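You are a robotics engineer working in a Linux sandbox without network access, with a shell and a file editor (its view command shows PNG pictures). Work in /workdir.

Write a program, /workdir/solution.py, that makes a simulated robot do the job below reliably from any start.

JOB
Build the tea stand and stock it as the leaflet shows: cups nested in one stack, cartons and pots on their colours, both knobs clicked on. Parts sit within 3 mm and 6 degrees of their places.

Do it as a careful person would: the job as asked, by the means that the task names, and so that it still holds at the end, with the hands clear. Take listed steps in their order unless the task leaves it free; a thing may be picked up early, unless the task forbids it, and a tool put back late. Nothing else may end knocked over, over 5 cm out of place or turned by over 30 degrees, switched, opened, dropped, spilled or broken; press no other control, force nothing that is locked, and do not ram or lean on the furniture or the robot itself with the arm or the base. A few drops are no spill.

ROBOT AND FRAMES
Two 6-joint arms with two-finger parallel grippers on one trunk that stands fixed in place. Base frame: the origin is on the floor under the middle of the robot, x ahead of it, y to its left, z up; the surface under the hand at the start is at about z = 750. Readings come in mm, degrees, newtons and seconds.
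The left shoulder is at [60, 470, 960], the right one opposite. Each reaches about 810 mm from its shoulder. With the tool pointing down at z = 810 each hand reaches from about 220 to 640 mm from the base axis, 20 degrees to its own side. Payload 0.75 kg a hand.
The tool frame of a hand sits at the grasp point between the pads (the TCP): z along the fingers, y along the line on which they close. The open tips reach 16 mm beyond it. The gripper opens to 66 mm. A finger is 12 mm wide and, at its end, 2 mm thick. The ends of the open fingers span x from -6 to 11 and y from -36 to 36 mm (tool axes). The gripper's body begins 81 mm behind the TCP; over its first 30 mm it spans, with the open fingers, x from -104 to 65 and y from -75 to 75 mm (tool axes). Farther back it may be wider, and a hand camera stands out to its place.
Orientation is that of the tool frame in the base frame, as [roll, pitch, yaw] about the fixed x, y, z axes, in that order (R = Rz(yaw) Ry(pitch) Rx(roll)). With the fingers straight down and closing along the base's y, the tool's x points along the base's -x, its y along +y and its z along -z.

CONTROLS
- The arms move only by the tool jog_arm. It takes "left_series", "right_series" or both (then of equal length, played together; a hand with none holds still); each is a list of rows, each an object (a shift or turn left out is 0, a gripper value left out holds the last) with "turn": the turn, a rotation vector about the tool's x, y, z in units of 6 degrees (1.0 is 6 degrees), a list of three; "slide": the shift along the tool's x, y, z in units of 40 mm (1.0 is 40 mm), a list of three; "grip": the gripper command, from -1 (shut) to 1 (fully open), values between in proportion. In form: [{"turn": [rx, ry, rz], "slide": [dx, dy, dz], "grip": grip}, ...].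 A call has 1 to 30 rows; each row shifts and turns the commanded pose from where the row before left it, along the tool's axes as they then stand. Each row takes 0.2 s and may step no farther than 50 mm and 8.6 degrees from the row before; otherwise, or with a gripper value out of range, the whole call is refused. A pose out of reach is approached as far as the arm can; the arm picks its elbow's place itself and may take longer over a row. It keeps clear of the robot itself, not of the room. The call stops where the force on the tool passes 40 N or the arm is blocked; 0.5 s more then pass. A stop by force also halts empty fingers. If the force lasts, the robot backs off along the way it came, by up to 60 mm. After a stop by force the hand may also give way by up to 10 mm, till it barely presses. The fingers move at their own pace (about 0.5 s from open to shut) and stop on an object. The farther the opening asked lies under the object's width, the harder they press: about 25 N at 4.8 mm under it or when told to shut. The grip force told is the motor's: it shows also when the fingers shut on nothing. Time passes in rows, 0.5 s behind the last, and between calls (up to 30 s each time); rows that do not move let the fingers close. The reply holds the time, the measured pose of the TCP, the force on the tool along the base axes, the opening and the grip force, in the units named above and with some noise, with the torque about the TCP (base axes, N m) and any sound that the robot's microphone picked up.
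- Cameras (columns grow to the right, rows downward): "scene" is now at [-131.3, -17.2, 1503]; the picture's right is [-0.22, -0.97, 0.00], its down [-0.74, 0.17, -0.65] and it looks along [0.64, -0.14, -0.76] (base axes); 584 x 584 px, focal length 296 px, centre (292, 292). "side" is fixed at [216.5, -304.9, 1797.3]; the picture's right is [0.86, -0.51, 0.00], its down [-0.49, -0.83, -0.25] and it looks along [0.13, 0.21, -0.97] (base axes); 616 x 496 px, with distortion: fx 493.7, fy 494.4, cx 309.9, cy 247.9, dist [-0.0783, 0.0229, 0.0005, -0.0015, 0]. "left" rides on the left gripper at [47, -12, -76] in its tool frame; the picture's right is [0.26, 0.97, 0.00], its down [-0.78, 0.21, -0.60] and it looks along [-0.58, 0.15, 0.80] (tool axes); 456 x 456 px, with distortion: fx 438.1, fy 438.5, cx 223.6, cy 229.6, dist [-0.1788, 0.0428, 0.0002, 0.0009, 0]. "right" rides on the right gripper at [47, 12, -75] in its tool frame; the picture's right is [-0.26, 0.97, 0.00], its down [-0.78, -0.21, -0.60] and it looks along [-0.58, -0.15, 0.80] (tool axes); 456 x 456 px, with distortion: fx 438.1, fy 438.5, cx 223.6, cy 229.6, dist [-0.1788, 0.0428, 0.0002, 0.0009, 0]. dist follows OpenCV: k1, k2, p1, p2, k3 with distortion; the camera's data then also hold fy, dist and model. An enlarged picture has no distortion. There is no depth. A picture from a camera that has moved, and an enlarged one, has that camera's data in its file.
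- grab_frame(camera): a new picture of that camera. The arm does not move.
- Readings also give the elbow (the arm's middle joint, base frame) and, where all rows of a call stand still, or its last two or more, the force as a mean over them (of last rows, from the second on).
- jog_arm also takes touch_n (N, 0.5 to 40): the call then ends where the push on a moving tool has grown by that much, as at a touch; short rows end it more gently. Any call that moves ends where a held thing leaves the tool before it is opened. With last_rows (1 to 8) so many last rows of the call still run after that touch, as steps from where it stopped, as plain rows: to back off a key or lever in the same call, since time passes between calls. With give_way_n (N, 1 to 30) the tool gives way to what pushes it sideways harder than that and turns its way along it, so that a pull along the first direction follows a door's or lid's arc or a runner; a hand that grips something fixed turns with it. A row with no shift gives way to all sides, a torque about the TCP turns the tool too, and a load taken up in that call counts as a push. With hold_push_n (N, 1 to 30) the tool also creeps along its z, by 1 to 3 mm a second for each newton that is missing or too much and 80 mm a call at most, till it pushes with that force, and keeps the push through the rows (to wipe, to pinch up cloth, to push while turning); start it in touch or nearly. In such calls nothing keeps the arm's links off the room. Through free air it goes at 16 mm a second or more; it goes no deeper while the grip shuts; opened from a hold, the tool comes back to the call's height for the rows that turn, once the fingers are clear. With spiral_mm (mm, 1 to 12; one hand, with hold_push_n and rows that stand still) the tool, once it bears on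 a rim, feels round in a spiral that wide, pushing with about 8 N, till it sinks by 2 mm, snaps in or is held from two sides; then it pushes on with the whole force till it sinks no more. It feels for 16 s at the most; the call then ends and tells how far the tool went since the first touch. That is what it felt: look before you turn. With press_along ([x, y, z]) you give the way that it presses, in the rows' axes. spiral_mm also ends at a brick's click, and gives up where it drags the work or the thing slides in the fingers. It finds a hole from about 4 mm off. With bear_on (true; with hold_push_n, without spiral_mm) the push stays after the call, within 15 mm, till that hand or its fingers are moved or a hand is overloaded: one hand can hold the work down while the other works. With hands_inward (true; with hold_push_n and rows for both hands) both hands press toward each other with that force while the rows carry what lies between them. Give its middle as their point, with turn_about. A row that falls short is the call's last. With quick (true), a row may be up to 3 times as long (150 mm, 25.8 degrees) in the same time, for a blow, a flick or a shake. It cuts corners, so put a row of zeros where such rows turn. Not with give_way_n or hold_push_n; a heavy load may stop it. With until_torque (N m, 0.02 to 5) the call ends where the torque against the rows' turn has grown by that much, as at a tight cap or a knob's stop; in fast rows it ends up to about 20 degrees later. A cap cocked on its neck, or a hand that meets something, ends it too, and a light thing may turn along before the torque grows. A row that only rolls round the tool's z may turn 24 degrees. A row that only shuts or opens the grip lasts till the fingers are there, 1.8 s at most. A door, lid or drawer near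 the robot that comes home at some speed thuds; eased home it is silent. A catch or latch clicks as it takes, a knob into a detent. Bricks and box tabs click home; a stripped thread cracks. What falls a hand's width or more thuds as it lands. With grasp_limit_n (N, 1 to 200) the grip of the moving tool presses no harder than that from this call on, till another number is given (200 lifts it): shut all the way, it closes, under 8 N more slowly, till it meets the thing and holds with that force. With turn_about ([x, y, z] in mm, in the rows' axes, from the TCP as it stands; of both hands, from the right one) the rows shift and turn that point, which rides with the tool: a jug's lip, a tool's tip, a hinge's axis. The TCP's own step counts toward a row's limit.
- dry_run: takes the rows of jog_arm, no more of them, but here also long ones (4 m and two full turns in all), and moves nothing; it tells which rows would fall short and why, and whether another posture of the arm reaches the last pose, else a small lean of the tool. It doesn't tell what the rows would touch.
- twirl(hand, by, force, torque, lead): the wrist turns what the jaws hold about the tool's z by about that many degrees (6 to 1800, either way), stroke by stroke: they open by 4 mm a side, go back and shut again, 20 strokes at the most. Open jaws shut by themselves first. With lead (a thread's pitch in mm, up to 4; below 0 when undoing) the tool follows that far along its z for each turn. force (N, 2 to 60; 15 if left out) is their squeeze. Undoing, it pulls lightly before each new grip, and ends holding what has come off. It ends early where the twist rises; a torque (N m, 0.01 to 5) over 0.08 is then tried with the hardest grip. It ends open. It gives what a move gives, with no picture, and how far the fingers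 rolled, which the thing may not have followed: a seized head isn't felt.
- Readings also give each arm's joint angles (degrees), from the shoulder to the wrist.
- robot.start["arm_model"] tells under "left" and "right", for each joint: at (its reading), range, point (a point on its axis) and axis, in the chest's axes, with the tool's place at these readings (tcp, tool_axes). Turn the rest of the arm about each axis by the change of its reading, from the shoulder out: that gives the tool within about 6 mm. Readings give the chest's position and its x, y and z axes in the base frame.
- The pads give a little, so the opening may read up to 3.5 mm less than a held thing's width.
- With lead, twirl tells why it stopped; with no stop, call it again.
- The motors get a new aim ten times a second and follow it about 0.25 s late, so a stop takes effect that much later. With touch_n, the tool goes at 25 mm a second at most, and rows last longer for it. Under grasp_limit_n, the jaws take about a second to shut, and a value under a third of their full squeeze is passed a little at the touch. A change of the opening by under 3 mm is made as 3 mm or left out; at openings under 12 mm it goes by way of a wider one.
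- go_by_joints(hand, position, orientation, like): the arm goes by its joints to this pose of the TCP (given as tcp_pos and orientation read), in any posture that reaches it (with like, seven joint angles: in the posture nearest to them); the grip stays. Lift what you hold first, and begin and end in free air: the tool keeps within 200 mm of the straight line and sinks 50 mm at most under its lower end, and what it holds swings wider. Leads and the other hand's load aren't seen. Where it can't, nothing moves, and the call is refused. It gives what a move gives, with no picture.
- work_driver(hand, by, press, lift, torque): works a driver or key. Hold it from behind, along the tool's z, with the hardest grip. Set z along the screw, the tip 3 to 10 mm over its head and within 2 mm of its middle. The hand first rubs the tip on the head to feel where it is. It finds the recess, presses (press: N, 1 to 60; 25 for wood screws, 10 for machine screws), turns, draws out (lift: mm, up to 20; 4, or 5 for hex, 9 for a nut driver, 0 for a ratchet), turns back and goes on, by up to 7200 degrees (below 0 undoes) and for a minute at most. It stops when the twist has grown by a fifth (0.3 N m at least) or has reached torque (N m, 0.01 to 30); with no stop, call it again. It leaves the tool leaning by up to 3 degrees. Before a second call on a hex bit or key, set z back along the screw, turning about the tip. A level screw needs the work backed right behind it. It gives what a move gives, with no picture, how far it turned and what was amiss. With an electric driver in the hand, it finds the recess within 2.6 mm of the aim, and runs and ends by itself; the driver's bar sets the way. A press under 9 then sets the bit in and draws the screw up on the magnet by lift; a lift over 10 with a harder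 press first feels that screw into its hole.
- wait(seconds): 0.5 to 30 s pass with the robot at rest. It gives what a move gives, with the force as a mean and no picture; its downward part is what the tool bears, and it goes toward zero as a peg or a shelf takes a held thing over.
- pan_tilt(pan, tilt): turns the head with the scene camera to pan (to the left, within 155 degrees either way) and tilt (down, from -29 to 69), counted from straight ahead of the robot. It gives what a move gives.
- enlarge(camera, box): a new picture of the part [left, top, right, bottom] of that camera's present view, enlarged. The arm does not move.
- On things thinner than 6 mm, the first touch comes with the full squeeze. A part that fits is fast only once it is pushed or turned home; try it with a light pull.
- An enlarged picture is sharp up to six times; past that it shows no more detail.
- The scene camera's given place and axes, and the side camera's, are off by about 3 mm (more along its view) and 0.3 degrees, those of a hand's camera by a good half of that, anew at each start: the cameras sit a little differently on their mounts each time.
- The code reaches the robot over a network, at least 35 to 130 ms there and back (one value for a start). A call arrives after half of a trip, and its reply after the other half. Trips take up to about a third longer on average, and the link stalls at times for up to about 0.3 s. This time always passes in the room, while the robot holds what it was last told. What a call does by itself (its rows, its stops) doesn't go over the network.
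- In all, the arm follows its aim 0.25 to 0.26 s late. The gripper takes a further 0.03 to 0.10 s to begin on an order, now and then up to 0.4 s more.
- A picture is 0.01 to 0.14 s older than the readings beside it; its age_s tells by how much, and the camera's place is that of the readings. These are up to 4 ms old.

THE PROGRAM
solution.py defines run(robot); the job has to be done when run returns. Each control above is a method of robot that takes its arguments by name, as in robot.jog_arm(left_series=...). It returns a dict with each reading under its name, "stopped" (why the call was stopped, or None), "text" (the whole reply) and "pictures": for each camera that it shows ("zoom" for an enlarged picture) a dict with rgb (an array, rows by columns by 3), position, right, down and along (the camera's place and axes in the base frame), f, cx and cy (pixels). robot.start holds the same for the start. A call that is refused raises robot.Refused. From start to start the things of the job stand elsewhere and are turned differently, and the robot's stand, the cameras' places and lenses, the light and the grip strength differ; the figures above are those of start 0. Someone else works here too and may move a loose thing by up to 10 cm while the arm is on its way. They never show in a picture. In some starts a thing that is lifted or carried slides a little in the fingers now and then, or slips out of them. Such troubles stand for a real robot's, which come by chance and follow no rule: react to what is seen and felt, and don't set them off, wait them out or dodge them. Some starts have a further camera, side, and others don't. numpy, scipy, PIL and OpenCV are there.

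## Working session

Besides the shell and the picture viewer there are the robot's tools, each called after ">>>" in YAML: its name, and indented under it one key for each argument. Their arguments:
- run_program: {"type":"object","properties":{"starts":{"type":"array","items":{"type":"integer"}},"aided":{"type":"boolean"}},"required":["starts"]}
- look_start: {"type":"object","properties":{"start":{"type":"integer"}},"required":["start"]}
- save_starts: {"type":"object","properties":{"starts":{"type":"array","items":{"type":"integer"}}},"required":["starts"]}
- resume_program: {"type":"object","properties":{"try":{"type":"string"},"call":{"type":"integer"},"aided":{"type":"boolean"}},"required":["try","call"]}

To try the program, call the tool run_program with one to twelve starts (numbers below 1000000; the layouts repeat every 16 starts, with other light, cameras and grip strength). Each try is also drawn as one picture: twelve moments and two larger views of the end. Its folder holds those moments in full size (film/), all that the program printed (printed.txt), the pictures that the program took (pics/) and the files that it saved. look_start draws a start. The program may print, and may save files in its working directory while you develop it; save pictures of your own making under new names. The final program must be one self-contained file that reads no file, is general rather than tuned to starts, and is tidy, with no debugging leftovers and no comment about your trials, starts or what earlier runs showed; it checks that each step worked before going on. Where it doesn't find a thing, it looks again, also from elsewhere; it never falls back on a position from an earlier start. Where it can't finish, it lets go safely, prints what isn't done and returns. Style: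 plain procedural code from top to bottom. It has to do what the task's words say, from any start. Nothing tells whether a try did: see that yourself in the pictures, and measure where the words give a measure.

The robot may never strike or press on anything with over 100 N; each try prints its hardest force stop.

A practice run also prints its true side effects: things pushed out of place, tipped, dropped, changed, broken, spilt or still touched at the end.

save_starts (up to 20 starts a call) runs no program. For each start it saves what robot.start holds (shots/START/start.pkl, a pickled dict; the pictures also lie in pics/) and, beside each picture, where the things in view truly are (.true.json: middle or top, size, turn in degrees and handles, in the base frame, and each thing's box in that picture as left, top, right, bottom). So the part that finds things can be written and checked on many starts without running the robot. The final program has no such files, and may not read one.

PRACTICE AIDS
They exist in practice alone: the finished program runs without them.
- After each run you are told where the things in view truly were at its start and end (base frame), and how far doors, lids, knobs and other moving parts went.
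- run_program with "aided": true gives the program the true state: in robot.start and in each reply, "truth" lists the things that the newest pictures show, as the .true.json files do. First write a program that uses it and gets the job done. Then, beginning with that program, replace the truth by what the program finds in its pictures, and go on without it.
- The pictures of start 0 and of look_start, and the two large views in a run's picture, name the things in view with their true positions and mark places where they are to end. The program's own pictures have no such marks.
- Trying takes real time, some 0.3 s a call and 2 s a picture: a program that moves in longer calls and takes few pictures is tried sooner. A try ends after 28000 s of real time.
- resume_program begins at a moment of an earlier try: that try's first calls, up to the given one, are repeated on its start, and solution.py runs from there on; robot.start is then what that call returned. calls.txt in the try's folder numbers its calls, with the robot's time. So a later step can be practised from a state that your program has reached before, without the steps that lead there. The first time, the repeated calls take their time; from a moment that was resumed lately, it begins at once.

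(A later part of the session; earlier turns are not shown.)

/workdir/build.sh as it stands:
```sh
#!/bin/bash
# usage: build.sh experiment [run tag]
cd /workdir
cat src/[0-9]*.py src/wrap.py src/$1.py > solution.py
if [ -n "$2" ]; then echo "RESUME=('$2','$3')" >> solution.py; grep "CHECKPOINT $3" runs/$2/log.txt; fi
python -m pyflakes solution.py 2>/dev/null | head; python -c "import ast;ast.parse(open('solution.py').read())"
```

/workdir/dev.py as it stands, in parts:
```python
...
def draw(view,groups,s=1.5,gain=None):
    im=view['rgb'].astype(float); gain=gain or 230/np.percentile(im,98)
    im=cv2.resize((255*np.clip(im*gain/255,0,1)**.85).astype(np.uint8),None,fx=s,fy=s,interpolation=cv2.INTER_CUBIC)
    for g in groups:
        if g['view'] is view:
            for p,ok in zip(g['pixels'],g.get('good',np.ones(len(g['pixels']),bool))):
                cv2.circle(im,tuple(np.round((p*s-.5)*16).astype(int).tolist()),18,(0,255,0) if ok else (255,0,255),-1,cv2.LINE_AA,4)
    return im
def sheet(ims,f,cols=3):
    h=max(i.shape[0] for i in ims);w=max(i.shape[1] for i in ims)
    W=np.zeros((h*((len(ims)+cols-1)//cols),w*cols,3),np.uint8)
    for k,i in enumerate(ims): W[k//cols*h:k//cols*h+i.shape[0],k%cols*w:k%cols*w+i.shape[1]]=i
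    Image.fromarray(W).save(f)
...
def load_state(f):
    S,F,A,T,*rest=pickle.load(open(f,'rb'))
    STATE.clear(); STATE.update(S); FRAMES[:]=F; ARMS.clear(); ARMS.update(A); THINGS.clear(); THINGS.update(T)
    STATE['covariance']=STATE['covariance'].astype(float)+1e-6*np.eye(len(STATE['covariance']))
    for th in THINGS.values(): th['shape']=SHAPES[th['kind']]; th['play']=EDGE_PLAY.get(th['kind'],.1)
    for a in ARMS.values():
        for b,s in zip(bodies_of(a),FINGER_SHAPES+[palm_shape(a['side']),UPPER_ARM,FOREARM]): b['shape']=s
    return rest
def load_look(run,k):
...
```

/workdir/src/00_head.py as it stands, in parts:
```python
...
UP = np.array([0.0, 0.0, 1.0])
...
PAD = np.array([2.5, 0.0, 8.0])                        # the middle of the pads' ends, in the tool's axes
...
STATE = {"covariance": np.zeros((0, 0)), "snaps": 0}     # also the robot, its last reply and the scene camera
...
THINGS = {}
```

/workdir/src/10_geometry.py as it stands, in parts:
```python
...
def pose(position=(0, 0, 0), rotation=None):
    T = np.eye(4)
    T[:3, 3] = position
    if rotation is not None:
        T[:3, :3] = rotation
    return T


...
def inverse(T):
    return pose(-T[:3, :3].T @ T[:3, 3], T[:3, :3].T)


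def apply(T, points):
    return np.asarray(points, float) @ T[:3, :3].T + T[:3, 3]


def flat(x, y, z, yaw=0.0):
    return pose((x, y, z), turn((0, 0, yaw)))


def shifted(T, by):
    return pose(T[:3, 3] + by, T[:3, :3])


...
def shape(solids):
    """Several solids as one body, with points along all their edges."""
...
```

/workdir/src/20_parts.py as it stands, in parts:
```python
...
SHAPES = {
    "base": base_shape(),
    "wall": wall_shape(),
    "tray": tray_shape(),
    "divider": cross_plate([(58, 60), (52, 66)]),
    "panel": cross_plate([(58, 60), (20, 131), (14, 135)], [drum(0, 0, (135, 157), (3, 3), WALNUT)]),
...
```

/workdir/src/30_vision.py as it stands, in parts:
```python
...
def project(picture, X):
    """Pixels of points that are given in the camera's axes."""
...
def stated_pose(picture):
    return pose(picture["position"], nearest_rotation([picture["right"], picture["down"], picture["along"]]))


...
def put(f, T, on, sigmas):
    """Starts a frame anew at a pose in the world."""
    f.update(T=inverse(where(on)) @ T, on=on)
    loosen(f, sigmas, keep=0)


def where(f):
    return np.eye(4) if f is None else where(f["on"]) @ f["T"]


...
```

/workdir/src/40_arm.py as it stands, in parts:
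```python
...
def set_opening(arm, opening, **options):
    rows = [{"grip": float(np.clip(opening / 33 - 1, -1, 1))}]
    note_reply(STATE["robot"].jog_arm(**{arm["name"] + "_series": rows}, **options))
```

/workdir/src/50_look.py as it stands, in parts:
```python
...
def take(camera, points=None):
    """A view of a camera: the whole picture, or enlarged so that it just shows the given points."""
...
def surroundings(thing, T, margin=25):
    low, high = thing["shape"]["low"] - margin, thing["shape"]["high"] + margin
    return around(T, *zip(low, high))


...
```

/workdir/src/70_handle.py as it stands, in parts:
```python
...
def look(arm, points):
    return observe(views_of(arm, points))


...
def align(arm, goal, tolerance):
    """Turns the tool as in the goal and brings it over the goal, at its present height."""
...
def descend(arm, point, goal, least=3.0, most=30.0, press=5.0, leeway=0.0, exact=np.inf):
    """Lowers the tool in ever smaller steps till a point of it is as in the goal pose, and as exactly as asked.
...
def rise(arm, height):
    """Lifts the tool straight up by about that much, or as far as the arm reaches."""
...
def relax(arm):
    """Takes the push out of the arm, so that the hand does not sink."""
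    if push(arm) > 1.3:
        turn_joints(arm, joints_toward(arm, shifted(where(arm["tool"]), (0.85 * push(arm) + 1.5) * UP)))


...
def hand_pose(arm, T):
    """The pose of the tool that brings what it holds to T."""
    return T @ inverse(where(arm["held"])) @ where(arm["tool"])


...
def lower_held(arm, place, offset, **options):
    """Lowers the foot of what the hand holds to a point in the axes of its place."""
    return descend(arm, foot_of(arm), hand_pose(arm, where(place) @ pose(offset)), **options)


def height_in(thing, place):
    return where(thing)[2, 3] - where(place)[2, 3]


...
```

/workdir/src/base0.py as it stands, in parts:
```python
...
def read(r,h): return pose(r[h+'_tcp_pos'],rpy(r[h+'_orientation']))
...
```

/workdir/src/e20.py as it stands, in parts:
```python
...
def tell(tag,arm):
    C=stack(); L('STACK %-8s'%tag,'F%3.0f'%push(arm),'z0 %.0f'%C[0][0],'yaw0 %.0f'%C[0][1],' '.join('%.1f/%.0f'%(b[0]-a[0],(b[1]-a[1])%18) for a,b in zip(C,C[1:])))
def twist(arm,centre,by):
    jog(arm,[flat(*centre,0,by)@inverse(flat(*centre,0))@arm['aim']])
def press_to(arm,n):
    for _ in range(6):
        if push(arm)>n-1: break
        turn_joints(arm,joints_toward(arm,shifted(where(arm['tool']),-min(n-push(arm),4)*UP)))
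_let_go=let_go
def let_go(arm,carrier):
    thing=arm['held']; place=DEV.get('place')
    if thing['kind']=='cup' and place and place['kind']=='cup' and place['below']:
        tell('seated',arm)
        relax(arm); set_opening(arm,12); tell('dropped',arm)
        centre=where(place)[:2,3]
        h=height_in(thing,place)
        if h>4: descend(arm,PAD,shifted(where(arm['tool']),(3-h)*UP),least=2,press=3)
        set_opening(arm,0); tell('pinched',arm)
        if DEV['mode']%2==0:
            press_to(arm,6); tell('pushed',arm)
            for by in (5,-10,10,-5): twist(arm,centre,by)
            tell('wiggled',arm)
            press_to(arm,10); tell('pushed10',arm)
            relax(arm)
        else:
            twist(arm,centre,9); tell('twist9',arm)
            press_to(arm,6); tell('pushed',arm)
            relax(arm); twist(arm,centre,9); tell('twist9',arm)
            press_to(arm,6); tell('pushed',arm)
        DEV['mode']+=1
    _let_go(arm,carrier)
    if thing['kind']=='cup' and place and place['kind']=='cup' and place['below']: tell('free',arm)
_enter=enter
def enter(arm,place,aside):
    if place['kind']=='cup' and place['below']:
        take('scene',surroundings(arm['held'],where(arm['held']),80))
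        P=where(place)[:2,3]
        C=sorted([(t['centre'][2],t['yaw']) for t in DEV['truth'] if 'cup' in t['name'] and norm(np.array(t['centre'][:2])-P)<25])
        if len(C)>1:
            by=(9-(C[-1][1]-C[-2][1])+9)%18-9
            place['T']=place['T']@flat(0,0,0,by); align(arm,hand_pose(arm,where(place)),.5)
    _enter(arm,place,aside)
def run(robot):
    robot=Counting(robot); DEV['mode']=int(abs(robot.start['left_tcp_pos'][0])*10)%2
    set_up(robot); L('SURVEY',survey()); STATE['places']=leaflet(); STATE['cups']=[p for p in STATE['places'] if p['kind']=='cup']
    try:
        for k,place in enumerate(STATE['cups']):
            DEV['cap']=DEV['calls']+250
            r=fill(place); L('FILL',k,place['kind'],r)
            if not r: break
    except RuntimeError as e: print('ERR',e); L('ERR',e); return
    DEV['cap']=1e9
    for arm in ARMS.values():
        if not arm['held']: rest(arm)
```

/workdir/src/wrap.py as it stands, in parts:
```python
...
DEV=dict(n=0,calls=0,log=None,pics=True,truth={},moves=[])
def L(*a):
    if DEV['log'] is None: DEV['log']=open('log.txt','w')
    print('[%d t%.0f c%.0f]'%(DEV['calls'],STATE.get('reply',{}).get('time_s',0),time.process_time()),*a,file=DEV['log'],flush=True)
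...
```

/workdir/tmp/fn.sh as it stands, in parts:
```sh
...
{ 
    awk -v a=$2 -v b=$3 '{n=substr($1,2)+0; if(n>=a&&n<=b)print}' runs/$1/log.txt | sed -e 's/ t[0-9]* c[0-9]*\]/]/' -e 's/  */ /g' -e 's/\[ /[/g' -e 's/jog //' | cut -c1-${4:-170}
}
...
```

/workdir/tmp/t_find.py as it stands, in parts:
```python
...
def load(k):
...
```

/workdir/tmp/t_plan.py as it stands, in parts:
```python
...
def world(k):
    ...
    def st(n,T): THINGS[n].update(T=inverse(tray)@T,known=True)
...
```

```bash
cd /workdir; for s in 3 4 8 9; do echo start $s; grep STACK runs/043_start$s/log.txt | sed -e 's/.*STACK //' | awk '{printf "%s %s %s y%s %s | ", $1,$2,($2=="F"?$3:""),$(($2=="F")?7:6),$NF; if($1=="free")print ""}'; done
```

```text
start 3
seated F -0 y-86 15.0/8 | dropped F -3 y-86 16.0/8 | pinched F -2 y-87 16.0/7 | pushed F 5 y-88 15.0/8 | wiggled F 3 y-87 15.0/7 | pushed10 F 10 y-88 15.0/7 | free F -8 y-88 15.0/8 | 
seated F -1 y-88 16.0/10 | dropped F -2 y-88 16.0/10 | pinched F -1 y-92 16.0/10 | twist9 F 0 y-84 16.0/11 | pushed F 5 y-83 16.0/10 | twist9 F -0 y-75 15.0/12 | pushed F 6 y-75 15.0/11 | free F -8 y-77 15.0/11 | 
seated F -3 y-77 16.0/8 | dropped F -4 y-77 16.0/8 | pinched F -3 y-81 16.0/8 | pushed F 7 y-82 15.0/8 | wiggled F 3 y-81 16.0/9 | pushed10 F 11 y-82 15.0/8 | free F -8 y-82 15.0/8 | 
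seated F -4 y-83 16.0/10 | dropped F -2 y-83 16.0/10 | pinched F -4 y-82 16.0/11 | twist9 F 0 y-74 15.0/11 | pushed F 5 y-74 16.0/10 | twist9 F 2 y-66 15.0/11 | pushed F 6 y-65 16.0/10 | free F -8 y-65 15.0/11 | 
start 4
seated F -3 y-151 16.0/11 | dropped F -1 y-151 16.0/10 | pinched F 1 y-152 16.0/10 | twist9 F -2 y-143 16.0/10 | pushed F 7 y-143 16.0/10 | twist9 F -1 y-135 16.0/10 | pushed F 6 y-135 16.0/11 | free F -9 y-134 16.0/10 | 
seated F -1 y-135 17.0/10 | dropped F -2 y-135 16.0/10 | pinched F 0 y-135 16.0/9 | pushed F 6 y-135 16.0/9 | wiggled F 7 y-135 16.0/10 | pushed10 F 9 y-135 15.0/10 | free F -9 y-135 15.0/10 | 
seated F -2 y-135 18.0/10 | dropped F -3 y-135 16.0/10 | pinched F -2 y-135 16.0/10 | twist9 F -3 y-127 16.0/10 | pushed F 7 y-126 15.0/10 | twist9 F -0 y-119 16.0/10 | pushed F 5 y-118 15.0/11 | free F -7 y-118 16.0/11 | 
seated F -2 y-119 16.0/8 | dropped F -2 y-119 16.0/8 | pinched F 1 y-116 16.0/8 | pushed F 6 y-116 16.0/8 | wiggled F 7 y-115 15.0/8 | pushed10 F 10 y-115 15.0/7 | free F -9 y-116 15.0/8 | 
start 8
seated F -1 y-117 16.0/8 | dropped F -1 y-117 16.0/8 | pinched F -0 y-120 16.0/9 | pushed F 7 y-120 16.0/9 | wiggled F 3 y-120 16.0/9 | pushed10 F 9 y-120 15.0/9 | free F -9 y-120 16.0/9 | 
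seated F -1 y-120 16.0/9 | dropped F -3 y-120 16.0/9 | pinched F -3 y-117 16.0/10 | twist9 F -3 y-109 16.0/10 | pushed F 5 y-109 16.0/10 | twist9 F -1 y-100 16.0/10 | pushed F 6 y-100 16.0/10 | free F -9 y-100 16.0/10 | 
seated F -2 y-100 16.0/8 | dropped F -3 y-100 16.0/8 | pinched F -0 y-103 16.0/9 | pushed F 6 y-103 16.0/8 | wiggled F 1 y-103 16.0/8 | pushed10 F 10 y-104 16.0/8 | free F -9 y-103 15.0/9 | 
seated F -2 y-103 15.0/9 | dropped F -4 y-103 16.0/9 | pinched F -2 y-107 16.0/10 | twist9 F 1 y-99 16.0/10 | pushed F 6 y-99 15.0/9 | twist9 F -0 y-90 15.0/10 | pushed F 6 y-90 14.0/10 | free F -8 y-90 14.0/10 | 
start 9
seated F -1 y-91 16.0/12 | dropped F -3 y-91 16.0/12 | pinched F 0 y-96 16.0/12 | twist9 F 2 y-88 16.0/12 | pushed F 5 y-88 15.0/12 | twist9 F 3 y-79 15.0/12 | pushed F 6 y-79 15.0/12 | free F -9 y-79 15.0/12 | 
seated F -1 y-79 16.0/9 | dropped F 1 y-79 16.0/9 | pinched F -2 y-80 16.0/9 | pushed F 5 y-81 16.0/9 | wiggled F 1 y-80 15.0/9 | pushed10 F 10 y-81 16.0/9 | free F-10  y-81 16.0/9 | 
seated F -1 y-80 16.0/8 | dropped F -3 y-80 16.0/8 | pinched F -3 y-78 16.0/8 | twist9 F -3 y-70 16.0/7 | pushed F 6 y-69 15.0/7 | twist9 F -1 y-60 16.0/7 | pushed F 7 y-60 15.0/7 | free F -9 y-60 15.0/7 | 
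seated F -1 y-60 16.0/10 | dropped F -2 y-60 16.0/9 | pinched F -2 y-63 16.0/10 | pushed F 7 y-63 16.0/10 | wiggled F 3 y-64 15.0/10 | pushed10 F 11 y-65 13.0/10 | free F -9 y-63 13.0/11 | 
```

```bash
cd /workdir; python - <<'EOF'
s=open('src/e20.py').read()
i=s.index('_let_go=let_go'); j=s.index('def run(robot)')
new='''_let_go=let_go
def vis(arm,thing,place):
    T=where(thing); old=thing['on']
    put(thing,where(place)@pose((0,0,1.5)),THINGS['base'],(.4,.4,2,.4,.4,1))
    h=arm['held']; arm['held']=None
    G=look(arm,surroundings(thing,where(place)))
    below=place['below'][0]['thing']
    p=where(thing)[2,3]-where(below)[2,3]; arm['held']=h
    L('STACK vision F 0 z0 0 yaw0 0 %.1f'%p,); return p
def let_go(arm,carrier):
    thing=arm['held']; place=DEV.get('place'); nest=thing['kind']=='cup' and place and place['kind']=='cup' and place['below']
    if nest:
        relax(arm); h=height_in(thing,place); set_opening(arm,12); tell('dropped',arm)
        p=vis(arm,thing,place)
        centre=where(place)[:2,3]
        descend(arm,PAD,shifted(where(thing)@arm['grasp']['T'],0*UP),least=2,press=3,exact=1.0)
        set_opening(arm,0)
        if DEV['mode']==0:
            for n in (8,13,18,24): press_to(arm,n); tell('push%d'%n,arm)
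            relax(arm)
        else:
            if p>14.7:
                rise(arm,7); tell('lifted',arm); twist(arm,centre,9); tell('twist9',arm)
                descend(arm,PAD,shifted(where(arm['tool']),-14*UP),least=2,most=4,press=3)
            press_to(arm,7); tell('pushed',arm)
    _let_go(arm,carrier)
    if nest: tell('free',arm)
_enter=enter
def enter(arm,place,aside):
    if place['kind']=='cup' and place['below']:
        take('scene',surroundings(arm['held'],where(arm['held']),80))
        P=where(place)[:2,3]
        C=sorted([(t['centre'][2],t['yaw']) for t in DEV['truth'] if 'cup' in t['name'] and norm(np.array(t['centre'][:2])-P)<25])
        if len(C)>1 and DEV['mode']==0:
            by=(9-(C[-1][1]-C[-2][1])+9)%18-9
            place['T']=place['T']@flat(0,0,0,by); align(arm,hand_pose(arm,where(place)),.5)
        lower_held(arm, place, (0, 0, 9), least=2, most=12, press=2.5, exact=0.8)
    else: _enter(arm,place,aside)
'''
s=s[:i]+new+s[j:]
s=s.replace("DEV['mode']=int(abs(robot.start['left_tcp_pos'][0])*10)%2","DEV['mode']=int(os.getcwd().split('start')[-1])>4")
open('src/e21.py','w').write(s)
EOF
./build.sh e21
```

```text
(no output)
```

>>> run_program:
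  starts: [3,4,6,7,8,9]
  aided: true

```text
start 3: the program ran to its end; ended at 520 s after 502 calls; force stops 0; side effects: none; picture: runs/044_start3/film.png
truly, at the start (base frame, mm): stand base middle [471.0, 13.0, 768.0], turned -89.0 degrees; long wall middle [378.0, 13.0, 783.0], turned -89.0 degrees; long wall middle [325.0, 12.0, 783.0], turned -89.0 degrees; short divider middle [524.0, -191.0, 788.0], turned -89.0 degrees; short divider middle [524.0, -231.0, 788.0], turned -89.0 degrees; tall end panel middle [524.0, -271.0, 833.0], turned -89.0 degrees; tall end panel middle [525.0, -311.0, 833.0], turned -89.0 degrees; top rail middle [574.0, 14.0, 776.0], turned -89.0 degrees; small tea cup middle [337.0, 327.0, 786.0], turned -89.0 degrees; small tea cup middle [437.0, 328.0, 786.0], turned -89.0 degrees; small tea cup middle [539.0, 340.0, 786.0], turned 78.0 degrees; small tea cup middle [333.0, 234.0, 786.0], turned -89.0 degrees; small tea cup middle [428.0, 235.0, 786.0], turned -89.0 degrees; tea carton middle [420.0, -241.0, 794.0], turned 98.0 degrees; tea carton middle [417.0, -323.0, 794.0], turned 116.0 degrees; tea carton middle [402.0, -192.0, 794.0], turned -89.0 degrees
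truly, at the end (base frame, mm): stand base middle [471.0, 13.0, 768.0], turned -90.0 degrees; long wall middle [378.0, 12.0, 783.0], turned -89.0 degrees; long wall middle [325.0, 12.0, 783.0], turned -89.0 degrees; short divider middle [524.0, -191.0, 788.0], turned -89.0 degrees; short divider middle [524.0, -231.0, 788.0], turned -89.0 degrees; tall end panel middle [525.0, -271.0, 833.0], turned -89.0 degrees; tall end panel middle [525.0, -311.0, 833.0], turned -89.0 degrees; top rail middle [574.0, 14.0, 776.0], turned -89.0 degrees; small tea cup middle [470.0, 103.0, 848.0], turned -108.0 degrees; small tea cup middle [470.0, 103.0, 834.0], turned -133.0 degrees; small tea cup middle [470.0, 103.0, 819.0], turned 42.0 degrees; small tea cup middle [470.0, 103.0, 862.0], turned -79.0 degrees; small tea cup middle [470.0, 103.0, 804.0], turned -92.0 degrees; tea carton middle [420.0, -241.0, 794.0], turned 98.0 degrees; tea carton middle [417.0, -323.0, 794.0], turned 116.0 degrees; tea carton middle [402.0, -192.0, 794.0], turned -89.0 degrees

start 4: the program ran to its end; ended at 496 s after 504 calls; force stops 0; side effects: none; picture: runs/044_start4/film.png
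truly, at the start (base frame, mm): stand base middle [534.0, 10.0, 768.0], turned -90.0 degrees; long wall middle [441.0, 10.0, 783.0], turned -90.0 degrees; long wall middle [388.0, 10.0, 783.0], turned -90.0 degrees; short divider middle [585.0, -195.0, 788.0], turned -90.0 degrees; short divider middle [585.0, -235.0, 788.0], turned -90.0 degrees; tall end panel middle [585.0, -275.0, 833.0], turned -90.0 degrees; tall end panel middle [585.0, -315.0, 833.0], turned -90.0 degrees; top rail middle [637.0, 10.0, 776.0], turned -90.0 degrees; small tea cup middle [403.0, 325.0, 786.0], turned -90.0 degrees; small tea cup middle [503.0, 325.0, 786.0], turned -90.0 degrees; small tea cup middle [632.0, 348.0, 786.0], turned -171.0 degrees; small tea cup middle [412.0, 218.0, 786.0], turned 105.0 degrees; small tea cup middle [493.0, 232.0, 786.0], turned -90.0 degrees; tea carton middle [463.0, -255.0, 794.0], turned -90.0 degrees; tea carton middle [479.0, -322.0, 794.0], turned 141.0 degrees; tea carton middle [482.0, -192.0, 794.0], turned 135.0 degrees
truly, at the end (base frame, mm): stand base middle [536.0, 8.0, 768.0], turned -91.0 degrees; long wall middle [441.0, 10.0, 783.0], turned -90.0 degrees; long wall middle [388.0, 10.0, 783.0], turned -90.0 degrees; short divider middle [585.0, -195.0, 788.0], turned -90.0 degrees; short divider middle [585.0, -235.0, 788.0], turned -90.0 degrees; tall end panel middle [585.0, -275.0, 833.0], turned -90.0 degrees; tall end panel middle [585.0, -315.0, 833.0], turned -90.0 degrees; top rail middle [638.0, 10.0, 776.0], turned -90.0 degrees; small tea cup middle [537.0, 97.0, 858.0], turned -78.0 degrees; small tea cup middle [537.0, 97.0, 819.0], turned -155.0 degrees; small tea cup middle [537.0, 97.0, 833.0], turned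 172.0 degrees; small tea cup middle [537.0, 97.0, 845.0], turned 154.0 degrees; small tea cup middle [537.0, 97.0, 804.0], turned -144.0 degrees; tea carton middle [463.0, -255.0, 794.0], turned -90.0 degrees; tea carton middle [479.0, -322.0, 794.0], turned 141.0 degrees; tea carton middle [482.0, -192.0, 794.0], turned 135.0 degrees

start 6: the program ran to its end; ended at 437 s after 418 calls; force stops 0; side effects: none; picture: runs/044_start6/film.png
truly, at the start (base frame, mm): stand base middle [479.0, -45.0, 768.0], turned -91.0 degrees; long wall middle [386.0, -44.0, 783.0], turned -91.0 degrees; long wall middle [333.0, -44.0, 783.0], turned -91.0 degrees; short divider middle [528.0, -251.0, 788.0], turned -91.0 degrees; short divider middle [528.0, -291.0, 788.0], turned -91.0 degrees; tall end panel middle [528.0, -331.0, 833.0], turned -91.0 degrees; tall end panel middle [527.0, -371.0, 833.0], turned -91.0 degrees; top rail middle [582.0, -46.0, 776.0], turned -91.0 degrees; small tea cup middle [352.0, 271.0, 786.0], turned -91.0 degrees; small tea cup middle [452.0, 270.0, 786.0], turned -91.0 degrees; small tea cup middle [552.0, 269.0, 786.0], turned -91.0 degrees; small tea cup middle [346.0, 178.0, 786.0], turned -91.0 degrees; small tea cup middle [441.0, 177.0, 786.0], turned -91.0 degrees; tea carton middle [304.0, -60.0, 794.0], turned 178.0 degrees; tea carton middle [405.0, -370.0, 794.0], turned -91.0 degrees; tea carton middle [423.0, -247.0, 794.0], turned 83.0 degrees
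truly, at the end (base frame, mm): stand base middle [479.0, -45.0, 768.0], turned -90.0 degrees; long wall middle [386.0, -44.0, 783.0], turned -91.0 degrees; long wall middle [333.0, -44.0, 783.0], turned -91.0 degrees; short divider middle [528.0, -251.0, 788.0], turned -91.0 degrees; short divider middle [528.0, -291.0, 788.0], turned -91.0 degrees; tall end panel middle [528.0, -331.0, 833.0], turned -91.0 degrees; tall end panel middle [527.0, -371.0, 833.0], turned -91.0 degrees; top rail middle [582.0, -46.0, 776.0], turned -91.0 degrees; small tea cup middle [479.0, 45.0, 857.0], turned -134.0 degrees; small tea cup middle [479.0, 45.0, 816.0], turned -37.0 degrees; small tea cup middle [479.0, 45.0, 804.0], turned -73.0 degrees; small tea cup middle [479.0, 45.0, 841.0], turned -163.0 degrees; small tea cup middle [479.0, 45.0, 829.0], turned -163.0 degrees; tea carton middle [304.0, -60.0, 794.0], turned 178.0 degrees; tea carton middle [405.0, -370.0, 794.0], turned -91.0 degrees; tea carton middle [423.0, -247.0, 794.0], turned 83.0 degrees

start 7: the program ran to its end; ended at 429 s after 412 calls; force stops 0; side effects: none; picture: runs/044_start7/film.png
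truly, at the start (base frame, mm): stand base middle [484.0, -40.0, 768.0], turned -90.0 degrees; long wall middle [391.0, -40.0, 783.0], turned -90.0 degrees; long wall middle [338.0, -40.0, 783.0], turned -90.0 degrees; short divider middle [535.0, -245.0, 788.0], turned -90.0 degrees; short divider middle [535.0, -285.0, 788.0], turned -90.0 degrees; tall end panel middle [535.0, -325.0, 833.0], turned -90.0 degrees; tall end panel middle [535.0, -365.0, 833.0], turned -90.0 degrees; top rail middle [587.0, -40.0, 776.0], turned -90.0 degrees; small tea cup middle [376.0, 288.0, 786.0], turned 56.0 degrees; small tea cup middle [475.0, 276.0, 786.0], turned 80.0 degrees; small tea cup middle [571.0, 280.0, 786.0], turned 129.0 degrees; small tea cup middle [323.0, 154.0, 786.0], turned 1.0 degrees; small tea cup middle [443.0, 182.0, 786.0], turned -90.0 degrees; tea carton middle [413.0, -305.0, 794.0], turned -90.0 degrees; tea carton middle [413.0, -365.0, 794.0], turned -90.0 degrees; tea carton middle [413.0, -245.0, 794.0], turned -90.0 degrees
truly, at the end (base frame, mm): stand base middle [484.0, -40.0, 768.0], turned -90.0 degrees; long wall middle [391.0, -40.0, 783.0], turned -90.0 degrees; long wall middle [338.0, -40.0, 783.0], turned -90.0 degrees; short divider middle [535.0, -245.0, 788.0], turned -90.0 degrees; short divider middle [535.0, -285.0, 788.0], turned -90.0 degrees; tall end panel middle [535.0, -325.0, 833.0], turned -90.0 degrees; tall end panel middle [535.0, -365.0, 833.0], turned -90.0 degrees; top rail middle [587.0, -40.0, 776.0], turned -90.0 degrees; small tea cup middle [484.0, 49.0, 854.0], turned 76.0 degrees; small tea cup middle [484.0, 49.0, 841.0], turned 130.0 degrees; small tea cup middle [484.0, 49.0, 804.0], turned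 76.0 degrees; small tea cup middle [484.0, 49.0, 829.0], turned -50.0 degrees; small tea cup middle [484.0, 49.0, 816.0], turned -140.0 degrees; tea carton middle [413.0, -305.0, 794.0], turned -90.0 degrees; tea carton middle [413.0, -365.0, 794.0], turned -90.0 degrees; tea carton middle [413.0, -245.0, 794.0], turned -90.0 degrees

start 8: the program ran to its end; ended at 425 s after 416 calls; force stops 0; side effects: none; picture: runs/044_start8/film.png
truly, at the start (base frame, mm): stand base middle [463.0, 42.0, 768.0], turned -90.0 degrees; long wall middle [370.0, 42.0, 783.0], turned -90.0 degrees; long wall middle [317.0, 43.0, 783.0], turned -90.0 degrees; short divider middle [513.0, -163.0, 788.0], turned -90.0 degrees; short divider middle [513.0, -203.0, 788.0], turned -90.0 degrees; tall end panel middle [513.0, -243.0, 833.0], turned -90.0 degrees; tall end panel middle [513.0, -283.0, 833.0], turned -90.0 degrees; top rail middle [566.0, 41.0, 776.0], turned -90.0 degrees; small tea cup middle [356.0, 384.0, 786.0], turned -61.0 degrees; small tea cup middle [453.0, 343.0, 786.0], turned 81.0 degrees; small tea cup middle [552.0, 336.0, 786.0], turned -87.0 degrees; small tea cup middle [328.0, 265.0, 786.0], turned -90.0 degrees; small tea cup middle [423.0, 264.0, 786.0], turned -90.0 degrees; tea carton middle [391.0, -223.0, 794.0], turned -90.0 degrees; tea carton middle [388.0, -305.0, 794.0], turned -108.0 degrees; tea carton middle [363.0, -153.0, 794.0], turned -167.0 degrees
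truly, at the end (base frame, mm): stand base middle [463.0, 42.0, 768.0], turned -90.0 degrees; long wall middle [370.0, 42.0, 783.0], turned -90.0 degrees; long wall middle [317.0, 43.0, 783.0], turned -90.0 degrees; short divider middle [513.0, -163.0, 788.0], turned -90.0 degrees; short divider middle [513.0, -203.0, 788.0], turned -90.0 degrees; tall end panel middle [513.0, -243.0, 833.0], turned -90.0 degrees; tall end panel middle [513.0, -283.0, 833.0], turned -90.0 degrees; top rail middle [566.0, 41.0, 776.0], turned -90.0 degrees; small tea cup middle [463.0, 133.0, 844.0], turned -107.0 degrees; small tea cup middle [463.0, 133.0, 819.0], turned 37.0 degrees; small tea cup middle [463.0, 133.0, 804.0], turned -117.0 degrees; small tea cup middle [463.0, 133.0, 857.0], turned -125.0 degrees; small tea cup middle [463.0, 133.0, 832.0], turned -125.0 degrees; tea carton middle [391.0, -223.0, 794.0], turned -90.0 degrees; tea carton middle [388.0, -305.0, 794.0], turned -108.0 degrees; tea carton middle [363.0, -153.0, 794.0], turned -167.0 degrees

start 9: the program ran to its end; ended at 437 s after 433 calls; force stops 0; side effects: none; picture: runs/044_start9/film.png
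truly, at the start (base frame, mm): stand base middle [484.0, 38.0, 768.0], turned -90.0 degrees; long wall middle [391.0, 37.0, 783.0], turned -90.0 degrees; long wall middle [338.0, 37.0, 783.0], turned -90.0 degrees; short divider middle [535.0, -167.0, 788.0], turned -90.0 degrees; short divider middle [535.0, -207.0, 788.0], turned -90.0 degrees; tall end panel middle [535.0, -247.0, 833.0], turned -90.0 degrees; tall end panel middle [535.0, -287.0, 833.0], turned -90.0 degrees; top rail middle [587.0, 38.0, 776.0], turned -90.0 degrees; small tea cup middle [328.0, 368.0, 786.0], turned 17.0 degrees; small tea cup middle [453.0, 353.0, 786.0], turned -90.0 degrees; small tea cup middle [553.0, 353.0, 786.0], turned -90.0 degrees; small tea cup middle [348.0, 259.0, 786.0], turned -90.0 degrees; small tea cup middle [443.0, 260.0, 786.0], turned -90.0 degrees; tea carton middle [413.0, -228.0, 794.0], turned -90.0 degrees; tea carton middle [413.0, -288.0, 794.0], turned -90.0 degrees; tea carton middle [434.0, -172.0, 794.0], turned -72.0 degrees
truly, at the end (base frame, mm): stand base middle [482.0, 39.0, 768.0], turned -89.0 degrees; long wall middle [391.0, 38.0, 783.0], turned -90.0 degrees; long wall middle [338.0, 38.0, 783.0], turned -90.0 degrees; short divider middle [535.0, -167.0, 788.0], turned -90.0 degrees; short divider middle [535.0, -207.0, 788.0], turned -90.0 degrees; tall end panel middle [535.0, -247.0, 833.0], turned -90.0 degrees; tall end panel middle [535.0, -287.0, 833.0], turned -90.0 degrees; top rail middle [587.0, 38.0, 776.0], turned -90.0 degrees; small tea cup middle [481.0, 129.0, 854.0], turned 20.0 degrees; small tea cup middle [481.0, 129.0, 829.0], turned -142.0 degrees; small tea cup middle [481.0, 129.0, 816.0], turned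 -106.0 degrees; small tea cup middle [481.0, 129.0, 841.0], turned -142.0 degrees; small tea cup middle [481.0, 129.0, 804.0], turned -70.0 degrees; tea carton middle [413.0, -227.0, 794.0], turned -90.0 degrees; tea carton middle [413.0, -287.0, 794.0], turned -90.0 degrees; tea carton middle [434.0, -172.0, 794.0], turned -72.0 degrees
```

```bash
cd /workdir; for s in 3 4 6 7 8 9; do echo start $s; grep STACK runs/044_start$s/log.txt | sed -e 's/.*STACK //' -e 's/F *\(-*[0-9]*\)/F\1/' | awk '{printf "%s %s z%s y%s %s | ", $1,$2,$4,$6,$NF; if($1=="free")print ""}' | sed -e 's/ F0 z0 y0//'; done
```

```text
start 3
dropped F-2 z804 y-88 16.0/9 | vision 16.6 | push8 F8 z804 y-90 15.0/9 | push13 F13 z804 y-90 15.0/9 | push18 F17 z805 y-90 15.0/8 | push24 F23 z807 y-91 13.0/9 | free F-8 z804 y-88 14.0/8 | 
dropped F-3 z804 y-87 15.0/8 | vision 17.2 | push8 F8 z804 y-86 16.0/8 | push13 F13 z804 y-86 16.0/7 | push18 F19 z805 y-86 12.0/7 | push24 F25 z806 y-84 13.0/7 | free F-8 z804 y-88 13.0/8 | 
dropped F-3 z804 y-88 16.0/9 | vision 18.1 | push8 F8 z804 y-90 16.0/9 | push13 F13 z804 y-90 13.0/8 | push18 F17 z804 y-91 13.0/8 | push24 F23 z805 y-91 13.0/8 | free F-6 z804 y-94 13.0/8 | 
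dropped F-2 z804 y-94 16.0/10 | vision 16.4 | push8 F8 z804 y-92 16.0/10 | push13 F13 z804 y-91 15.0/10 | push18 F17 z805 y-91 14.0/11 | push24 F24 z805 y-91 14.0/11 | free F-6 z804 y-92 14.0/11 | 
start 4
dropped F-2 z804 y-147 16.0/8 | vision 16.4 | push8 F9 z804 y-144 16.0/8 | push13 F13 z804 y-144 15.0/8 | push18 F17 z804 y-144 16.0/9 | push24 F23 z806 y-144 15.0/9 | free F-9 z804 y-140 16.0/9 | 
dropped F-1 z804 y-137 16.0/7 | vision 15.5 | push8 F9 z804 y-138 14.0/7 | push13 F13 z804 y-138 13.0/6 | push18 F17 z804 y-138 14.0/6 | push24 F26 z804 y-139 14.0/6 | free F-10 z804 y-138 14.0/6 | 
dropped F-3 z804 y-141 15.0/12 | vision 15.8 | push8 F9 z803 y-143 15.0/13 | push13 F16 z803 y-144 14.0/15 | push18 F18 z803 y-144 14.0/15 | push24 F25 z803 y-144 15.0/15 | free F-8 z806 y-146 13.0/17 | 
dropped F-0 z804 y-145 16.0/6 | vision 14.1 | push8 F8 z804 y-145 16.0/6 | push13 F12 z804 y-145 16.0/6 | push18 F18 z804 y-145 13.0/6 | push24 F25 z804 y-145 13.0/5 | free F-9 z804 y-144 13.0/2 | 
start 6
dropped F-2 z804 y-75 15.0/14 | vision 15.4 | lifted F-9 z809 y-77 15.0/14 | twist9 F-5 z813 y-68 15.0/14 | pushed F7 z804 y-68 15.0/14 | free F-9 z804 y-68 15.0/14 | 
dropped F-4 z804 y-71 13.0/0 | vision 14.2 | pushed F9 z803 y-71 13.0/0 | free F-9 z804 y-71 13.0/0 | 
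dropped F-2 z804 y-72 14.0/17 | vision 14.7 | lifted F-8 z808 y-71 13.0/17 | twist9 F-6 z812 y-63 14.0/17 | pushed F6 z811 y-63 14.0/17 | free F-9 z808 y-72 13.0/0 | 
dropped F-2 z805 y-73 16.0/10 | vision 12.7 | pushed F6 z805 y-73 16.0/10 | free F-9 z804 y-73 16.0/11 | 
start 7
dropped F-2 z804 y67 13.0/0 | vision 13.6 | pushed F6 z804 y67 13.0/0 | free F-9 z804 y67 13.0/0 | 
dropped F-3 z804 y67 13.0/0 | vision 14.3 | pushed F7 z804 y68 13.0/0 | free F-9 z804 y68 13.0/0 | 
dropped F-4 z804 y68 13.0/0 | vision 13.9 | pushed F6 z804 y67 14.0/0 | free F-8 z804 y67 13.0/0 | 
dropped F-2 z804 y67 14.0/2 | vision 15.1 | lifted F-6 z810 y65 15.0/2 | twist9 F-6 z804 y74 20.0/2 | pushed F10 z803 y75 13.0/0 | free F-9 z804 y76 13.0/0 | 
start 8
dropped F-1 z804 y-118 16.0/10 | vision 16.2 | lifted F-9 z809 y-120 16.0/9 | twist9 F-5 z814 y-112 16.0/10 | pushed F7 z804 y-112 15.0/10 | free F-9 z804 y-112 16.0/10 | 
dropped F-0 z804 y-112 13.0/17 | vision 14.3 | pushed F8 z804 y-113 13.0/17 | free F-8 z804 y-112 14.0/0 | 
dropped F-1 z804 y-115 13.0/0 | vision 13.6 | pushed F6 z804 y-116 13.0/0 | free F-8 z804 y-116 13.0/0 | 
dropped F-2 z804 y-115 14.0/1 | vision 14.5 | pushed F9 z803 y-117 13.0/1 | free F-5 z804 y-117 13.0/0 | 
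start 9
dropped F-3 z804 y-89 15.0/3 | vision 15.3 | lifted F-7 z808 y-90 15.0/3 | twist9 F-6 z808 y-82 15.0/3 | pushed F7 z807 y-82 15.0/3 | free F-10 z806 y-82 14.0/3 | 
dropped F-1 z804 y-80 14.0/0 | vision 15.0 | lifted F-8 z809 y-78 13.0/0 | twist9 F-4 z823 y-69 13.0/0 | pushed F8 z810 y-67 13.0/0 | free F-9 z808 y-69 13.0/0 | 
dropped F-2 z806 y-66 13.0/0 | vision 14.0 | pushed F-1 z806 y-66 13.0/0 | free F-10 z806 y-66 13.0/0 | 
dropped F-0 z804 y-66 13.0/1 | vision 12.2 | pushed F7 z804 y-70 14.0/0 | free F-6 z804 y-70 13.0/0 | 
```

```bash
cd /workdir; export OMP_NUM_THREADS=1 OPENBLAS_NUM_THREADS=1; cat > tmp/t4.py <<'EOF'
exec(open('/workdir/dev.py').read())
import re
ims=[]
for run,ks in (('042_start56',(1,4,5,6,7,11)),):
  for k in ks:
    V=load_look(run,k)
    for v in V[:1]:
        im=draw(v,[],520/v['rgb'].shape[0]); s=520/v['rgb'].shape[0]
        c=SHAPES['tray']['solids'][-1]['corners']; 
        for i,j in itertools.combinations(range(6),2):
            P=apply(inverse(where(v['frame']))@where(THINGS['tray']),np.linspace(c[i],c[j],200)); P=P[P[:,2]>30]
            for p in project(v,P)*s:
                if abs(p).max()<2000: cv2.circle(im,tuple(p.round().astype(int).tolist()),0,(255,0,255),-1)
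        ims.append(im)
sheet(ims,'tmp/a.jpg',3)
EOF
python tmp/t4.py
```

```text
(no output)
```

View /workdir/tmp/a.jpg

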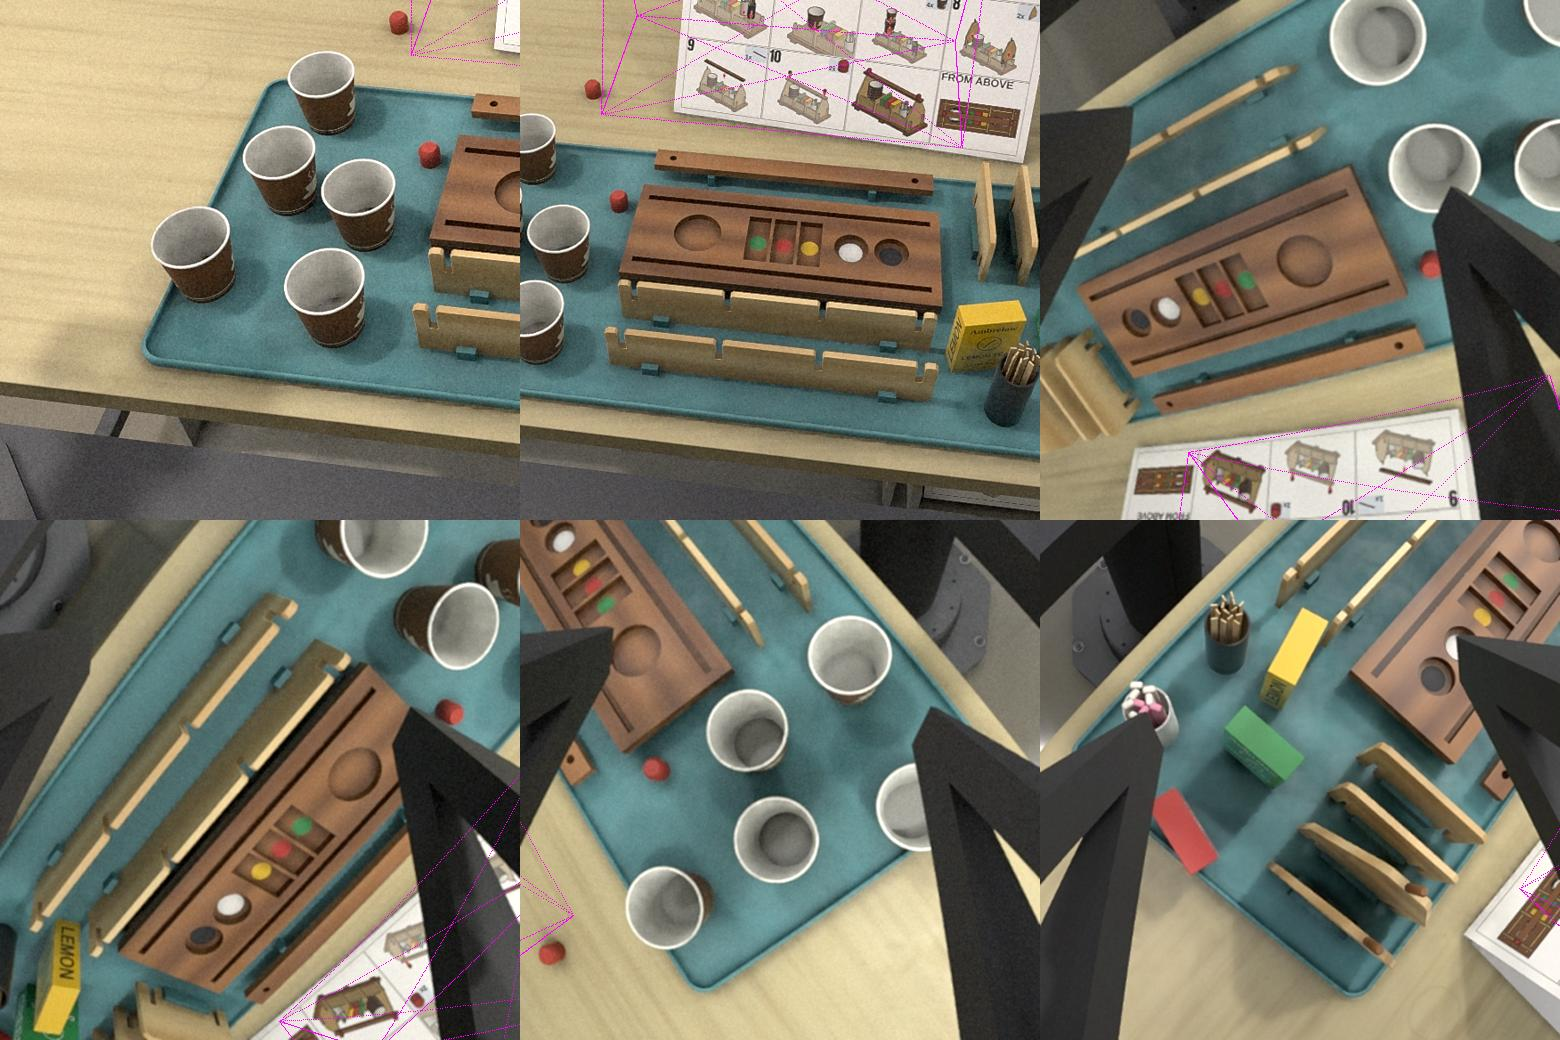

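```bash
cd /workdir; export OMP_NUM_THREADS=1 OPENBLAS_NUM_THREADS=1; ls shots | tr '\n' ' '; cat > tmp/t5.py <<'EOF'
exec(open('/workdir/tmp/t_plan.py').read().split("if __name__")[0])
ims=[]
for k in range(16):
    world(k); st=pickle.load(open('shots/%d/start.pkl'%k,'rb')); v=dict(st['pictures']['scene'])
    C=stated_pose(v); c=SHAPES['tray']['solids'][-1]['corners']; M=inverse(C)@where(THINGS['tray'])
    mid=project(v,apply(M,[(0,250,100)]))[0]; x0,y0=int(mid[0])-130,max(int(mid[1])-100,0)
    im=draw(v,[],1.5)
    for i,j in ((0,3),(0,2),(3,5),(2,5)):
        for p in project(v,apply(M,np.linspace(c[i],c[j],60)))*1.5: cv2.circle(im,tuple(p.round().astype(int).tolist()),0,(255,0,255),-1)
    ims.append(im[int(y0*1.5):int(y0*1.5)+300,max(int(x0*1.5),0):int(x0*1.5)+390])
sheet(ims,'tmp/a.jpg',4)
EOF
python tmp/t5.py
```

```text
0 1 10 11 12 13 14 15 2 3 4 5 6 7 8 9 
```

View /workdir/tmp/a.jpg

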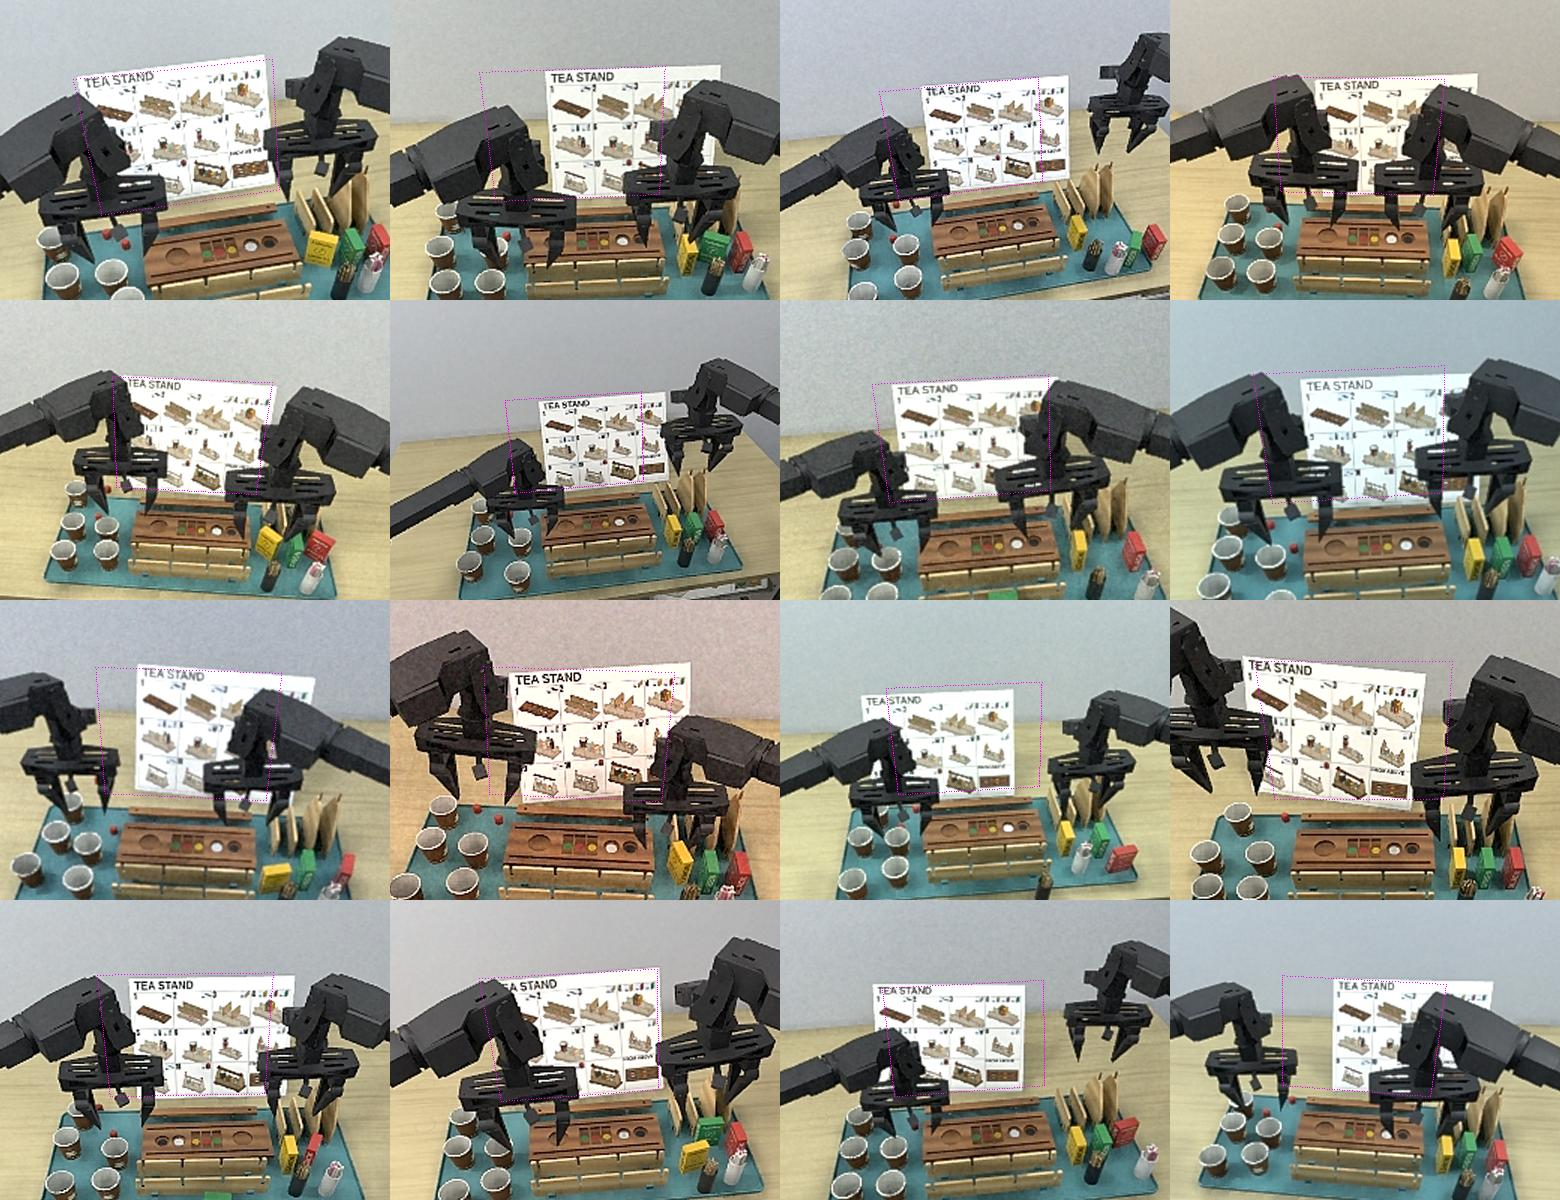

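```bash
cd /workdir; export OMP_NUM_THREADS=1 OPENBLAS_NUM_THREADS=1; ls runs/042_start56/pics | head -12; cat > tmp/t6.py <<'EOF'
exec(open('/workdir/dev.py').read())
import json
from scipy.optimize import least_squares
ims=[]
for s in (60,49,52,63,61,57,59,51,58,56,48,53):
    d='runs/042_start%d/'%s; f=sorted(glob.glob(d+'pics/001_*.png'))[0]
    v=dict(json.load(open(f[:-4]+'.json')),rgb=np.array(Image.open(f).convert('RGB')))
    load_state(d+'cp_00.pkl'); C=where(STATE['scene']); M=inverse(C)@where(THINGS['tray'])
    g=cv2.resize(v['rgb'],None,fx=4,fy=4,interpolation=cv2.INTER_CUBIC).min(2).astype(float)
    mid=(project(v,apply(M,[(0,250,100)]))[0]*4).astype(int); patch=g[mid[1]-60:mid[1]+60,mid[0]-80:mid[0]+80]
    white=np.percentile(patch,80); wall=np.median(g[max(mid[1]-330,0):mid[1]-290,mid[0]-80:mid[0]+80])
    m=(g>(white+wall)/2).astype(np.uint8); m=cv2.morphologyEx(m,cv2.MORPH_CLOSE,np.ones((9,9)))
    cs=cv2.findContours(m,cv2.RETR_EXTERNAL,cv2.CHAIN_APPROX_NONE)[0]; c=[c for c in cs if cv2.pointPolygonTest(cv2.convexHull(c),tuple(mid.tolist()),False)>0]
    c=cv2.convexHull(max(c,key=cv2.contourArea))[:,0].astype(float)
    P=np.array([c[np.argmax(c@w)] for w in ((-1,1),(1,1),(1,-1),(-1,-1))]); P=(P+.5)/4
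    def model(p):
        x,y,yaw,W,H,lean=p; D,Z=H*np.sin(np.radians(lean)),H*np.cos(np.radians(lean))
        return project(v,apply(M@flat(x,y,-5,yaw),[(-W/2,0,0),(W/2,0,0),(W/2,D,Z),(-W/2,D,Z)]))
    r=least_squares(lambda p:(model(p)-P).ravel(),[0,195,0,420,300,25]); print(s%16,r.x.round(1),abs(r.fun).max().round(1),white,wall,np.median(v['rgb'].reshape(-1,3)[::7],0))
EOF
python tmp/t6.py
```

```text
000_left.json
000_left.png
000_right.json
000_right.png
000_scene.json
000_scene.png
000_side.json
000_side.png
005_scene.json
005_scene.png
006_zoom.json
006_zoom.pngTraceback (most recent call last):
  File "/workdir/tmp/t6.py", line 6, in <module>
    d='runs/042_start%d/'%s; f=sorted(glob.glob(d+'pics/001_*.png'))[0]
                               ~~~~~~~~~~~~~~~~~~~~~~~~~~~~~~~~~~~~~^^^
IndexError: list index out of range
```

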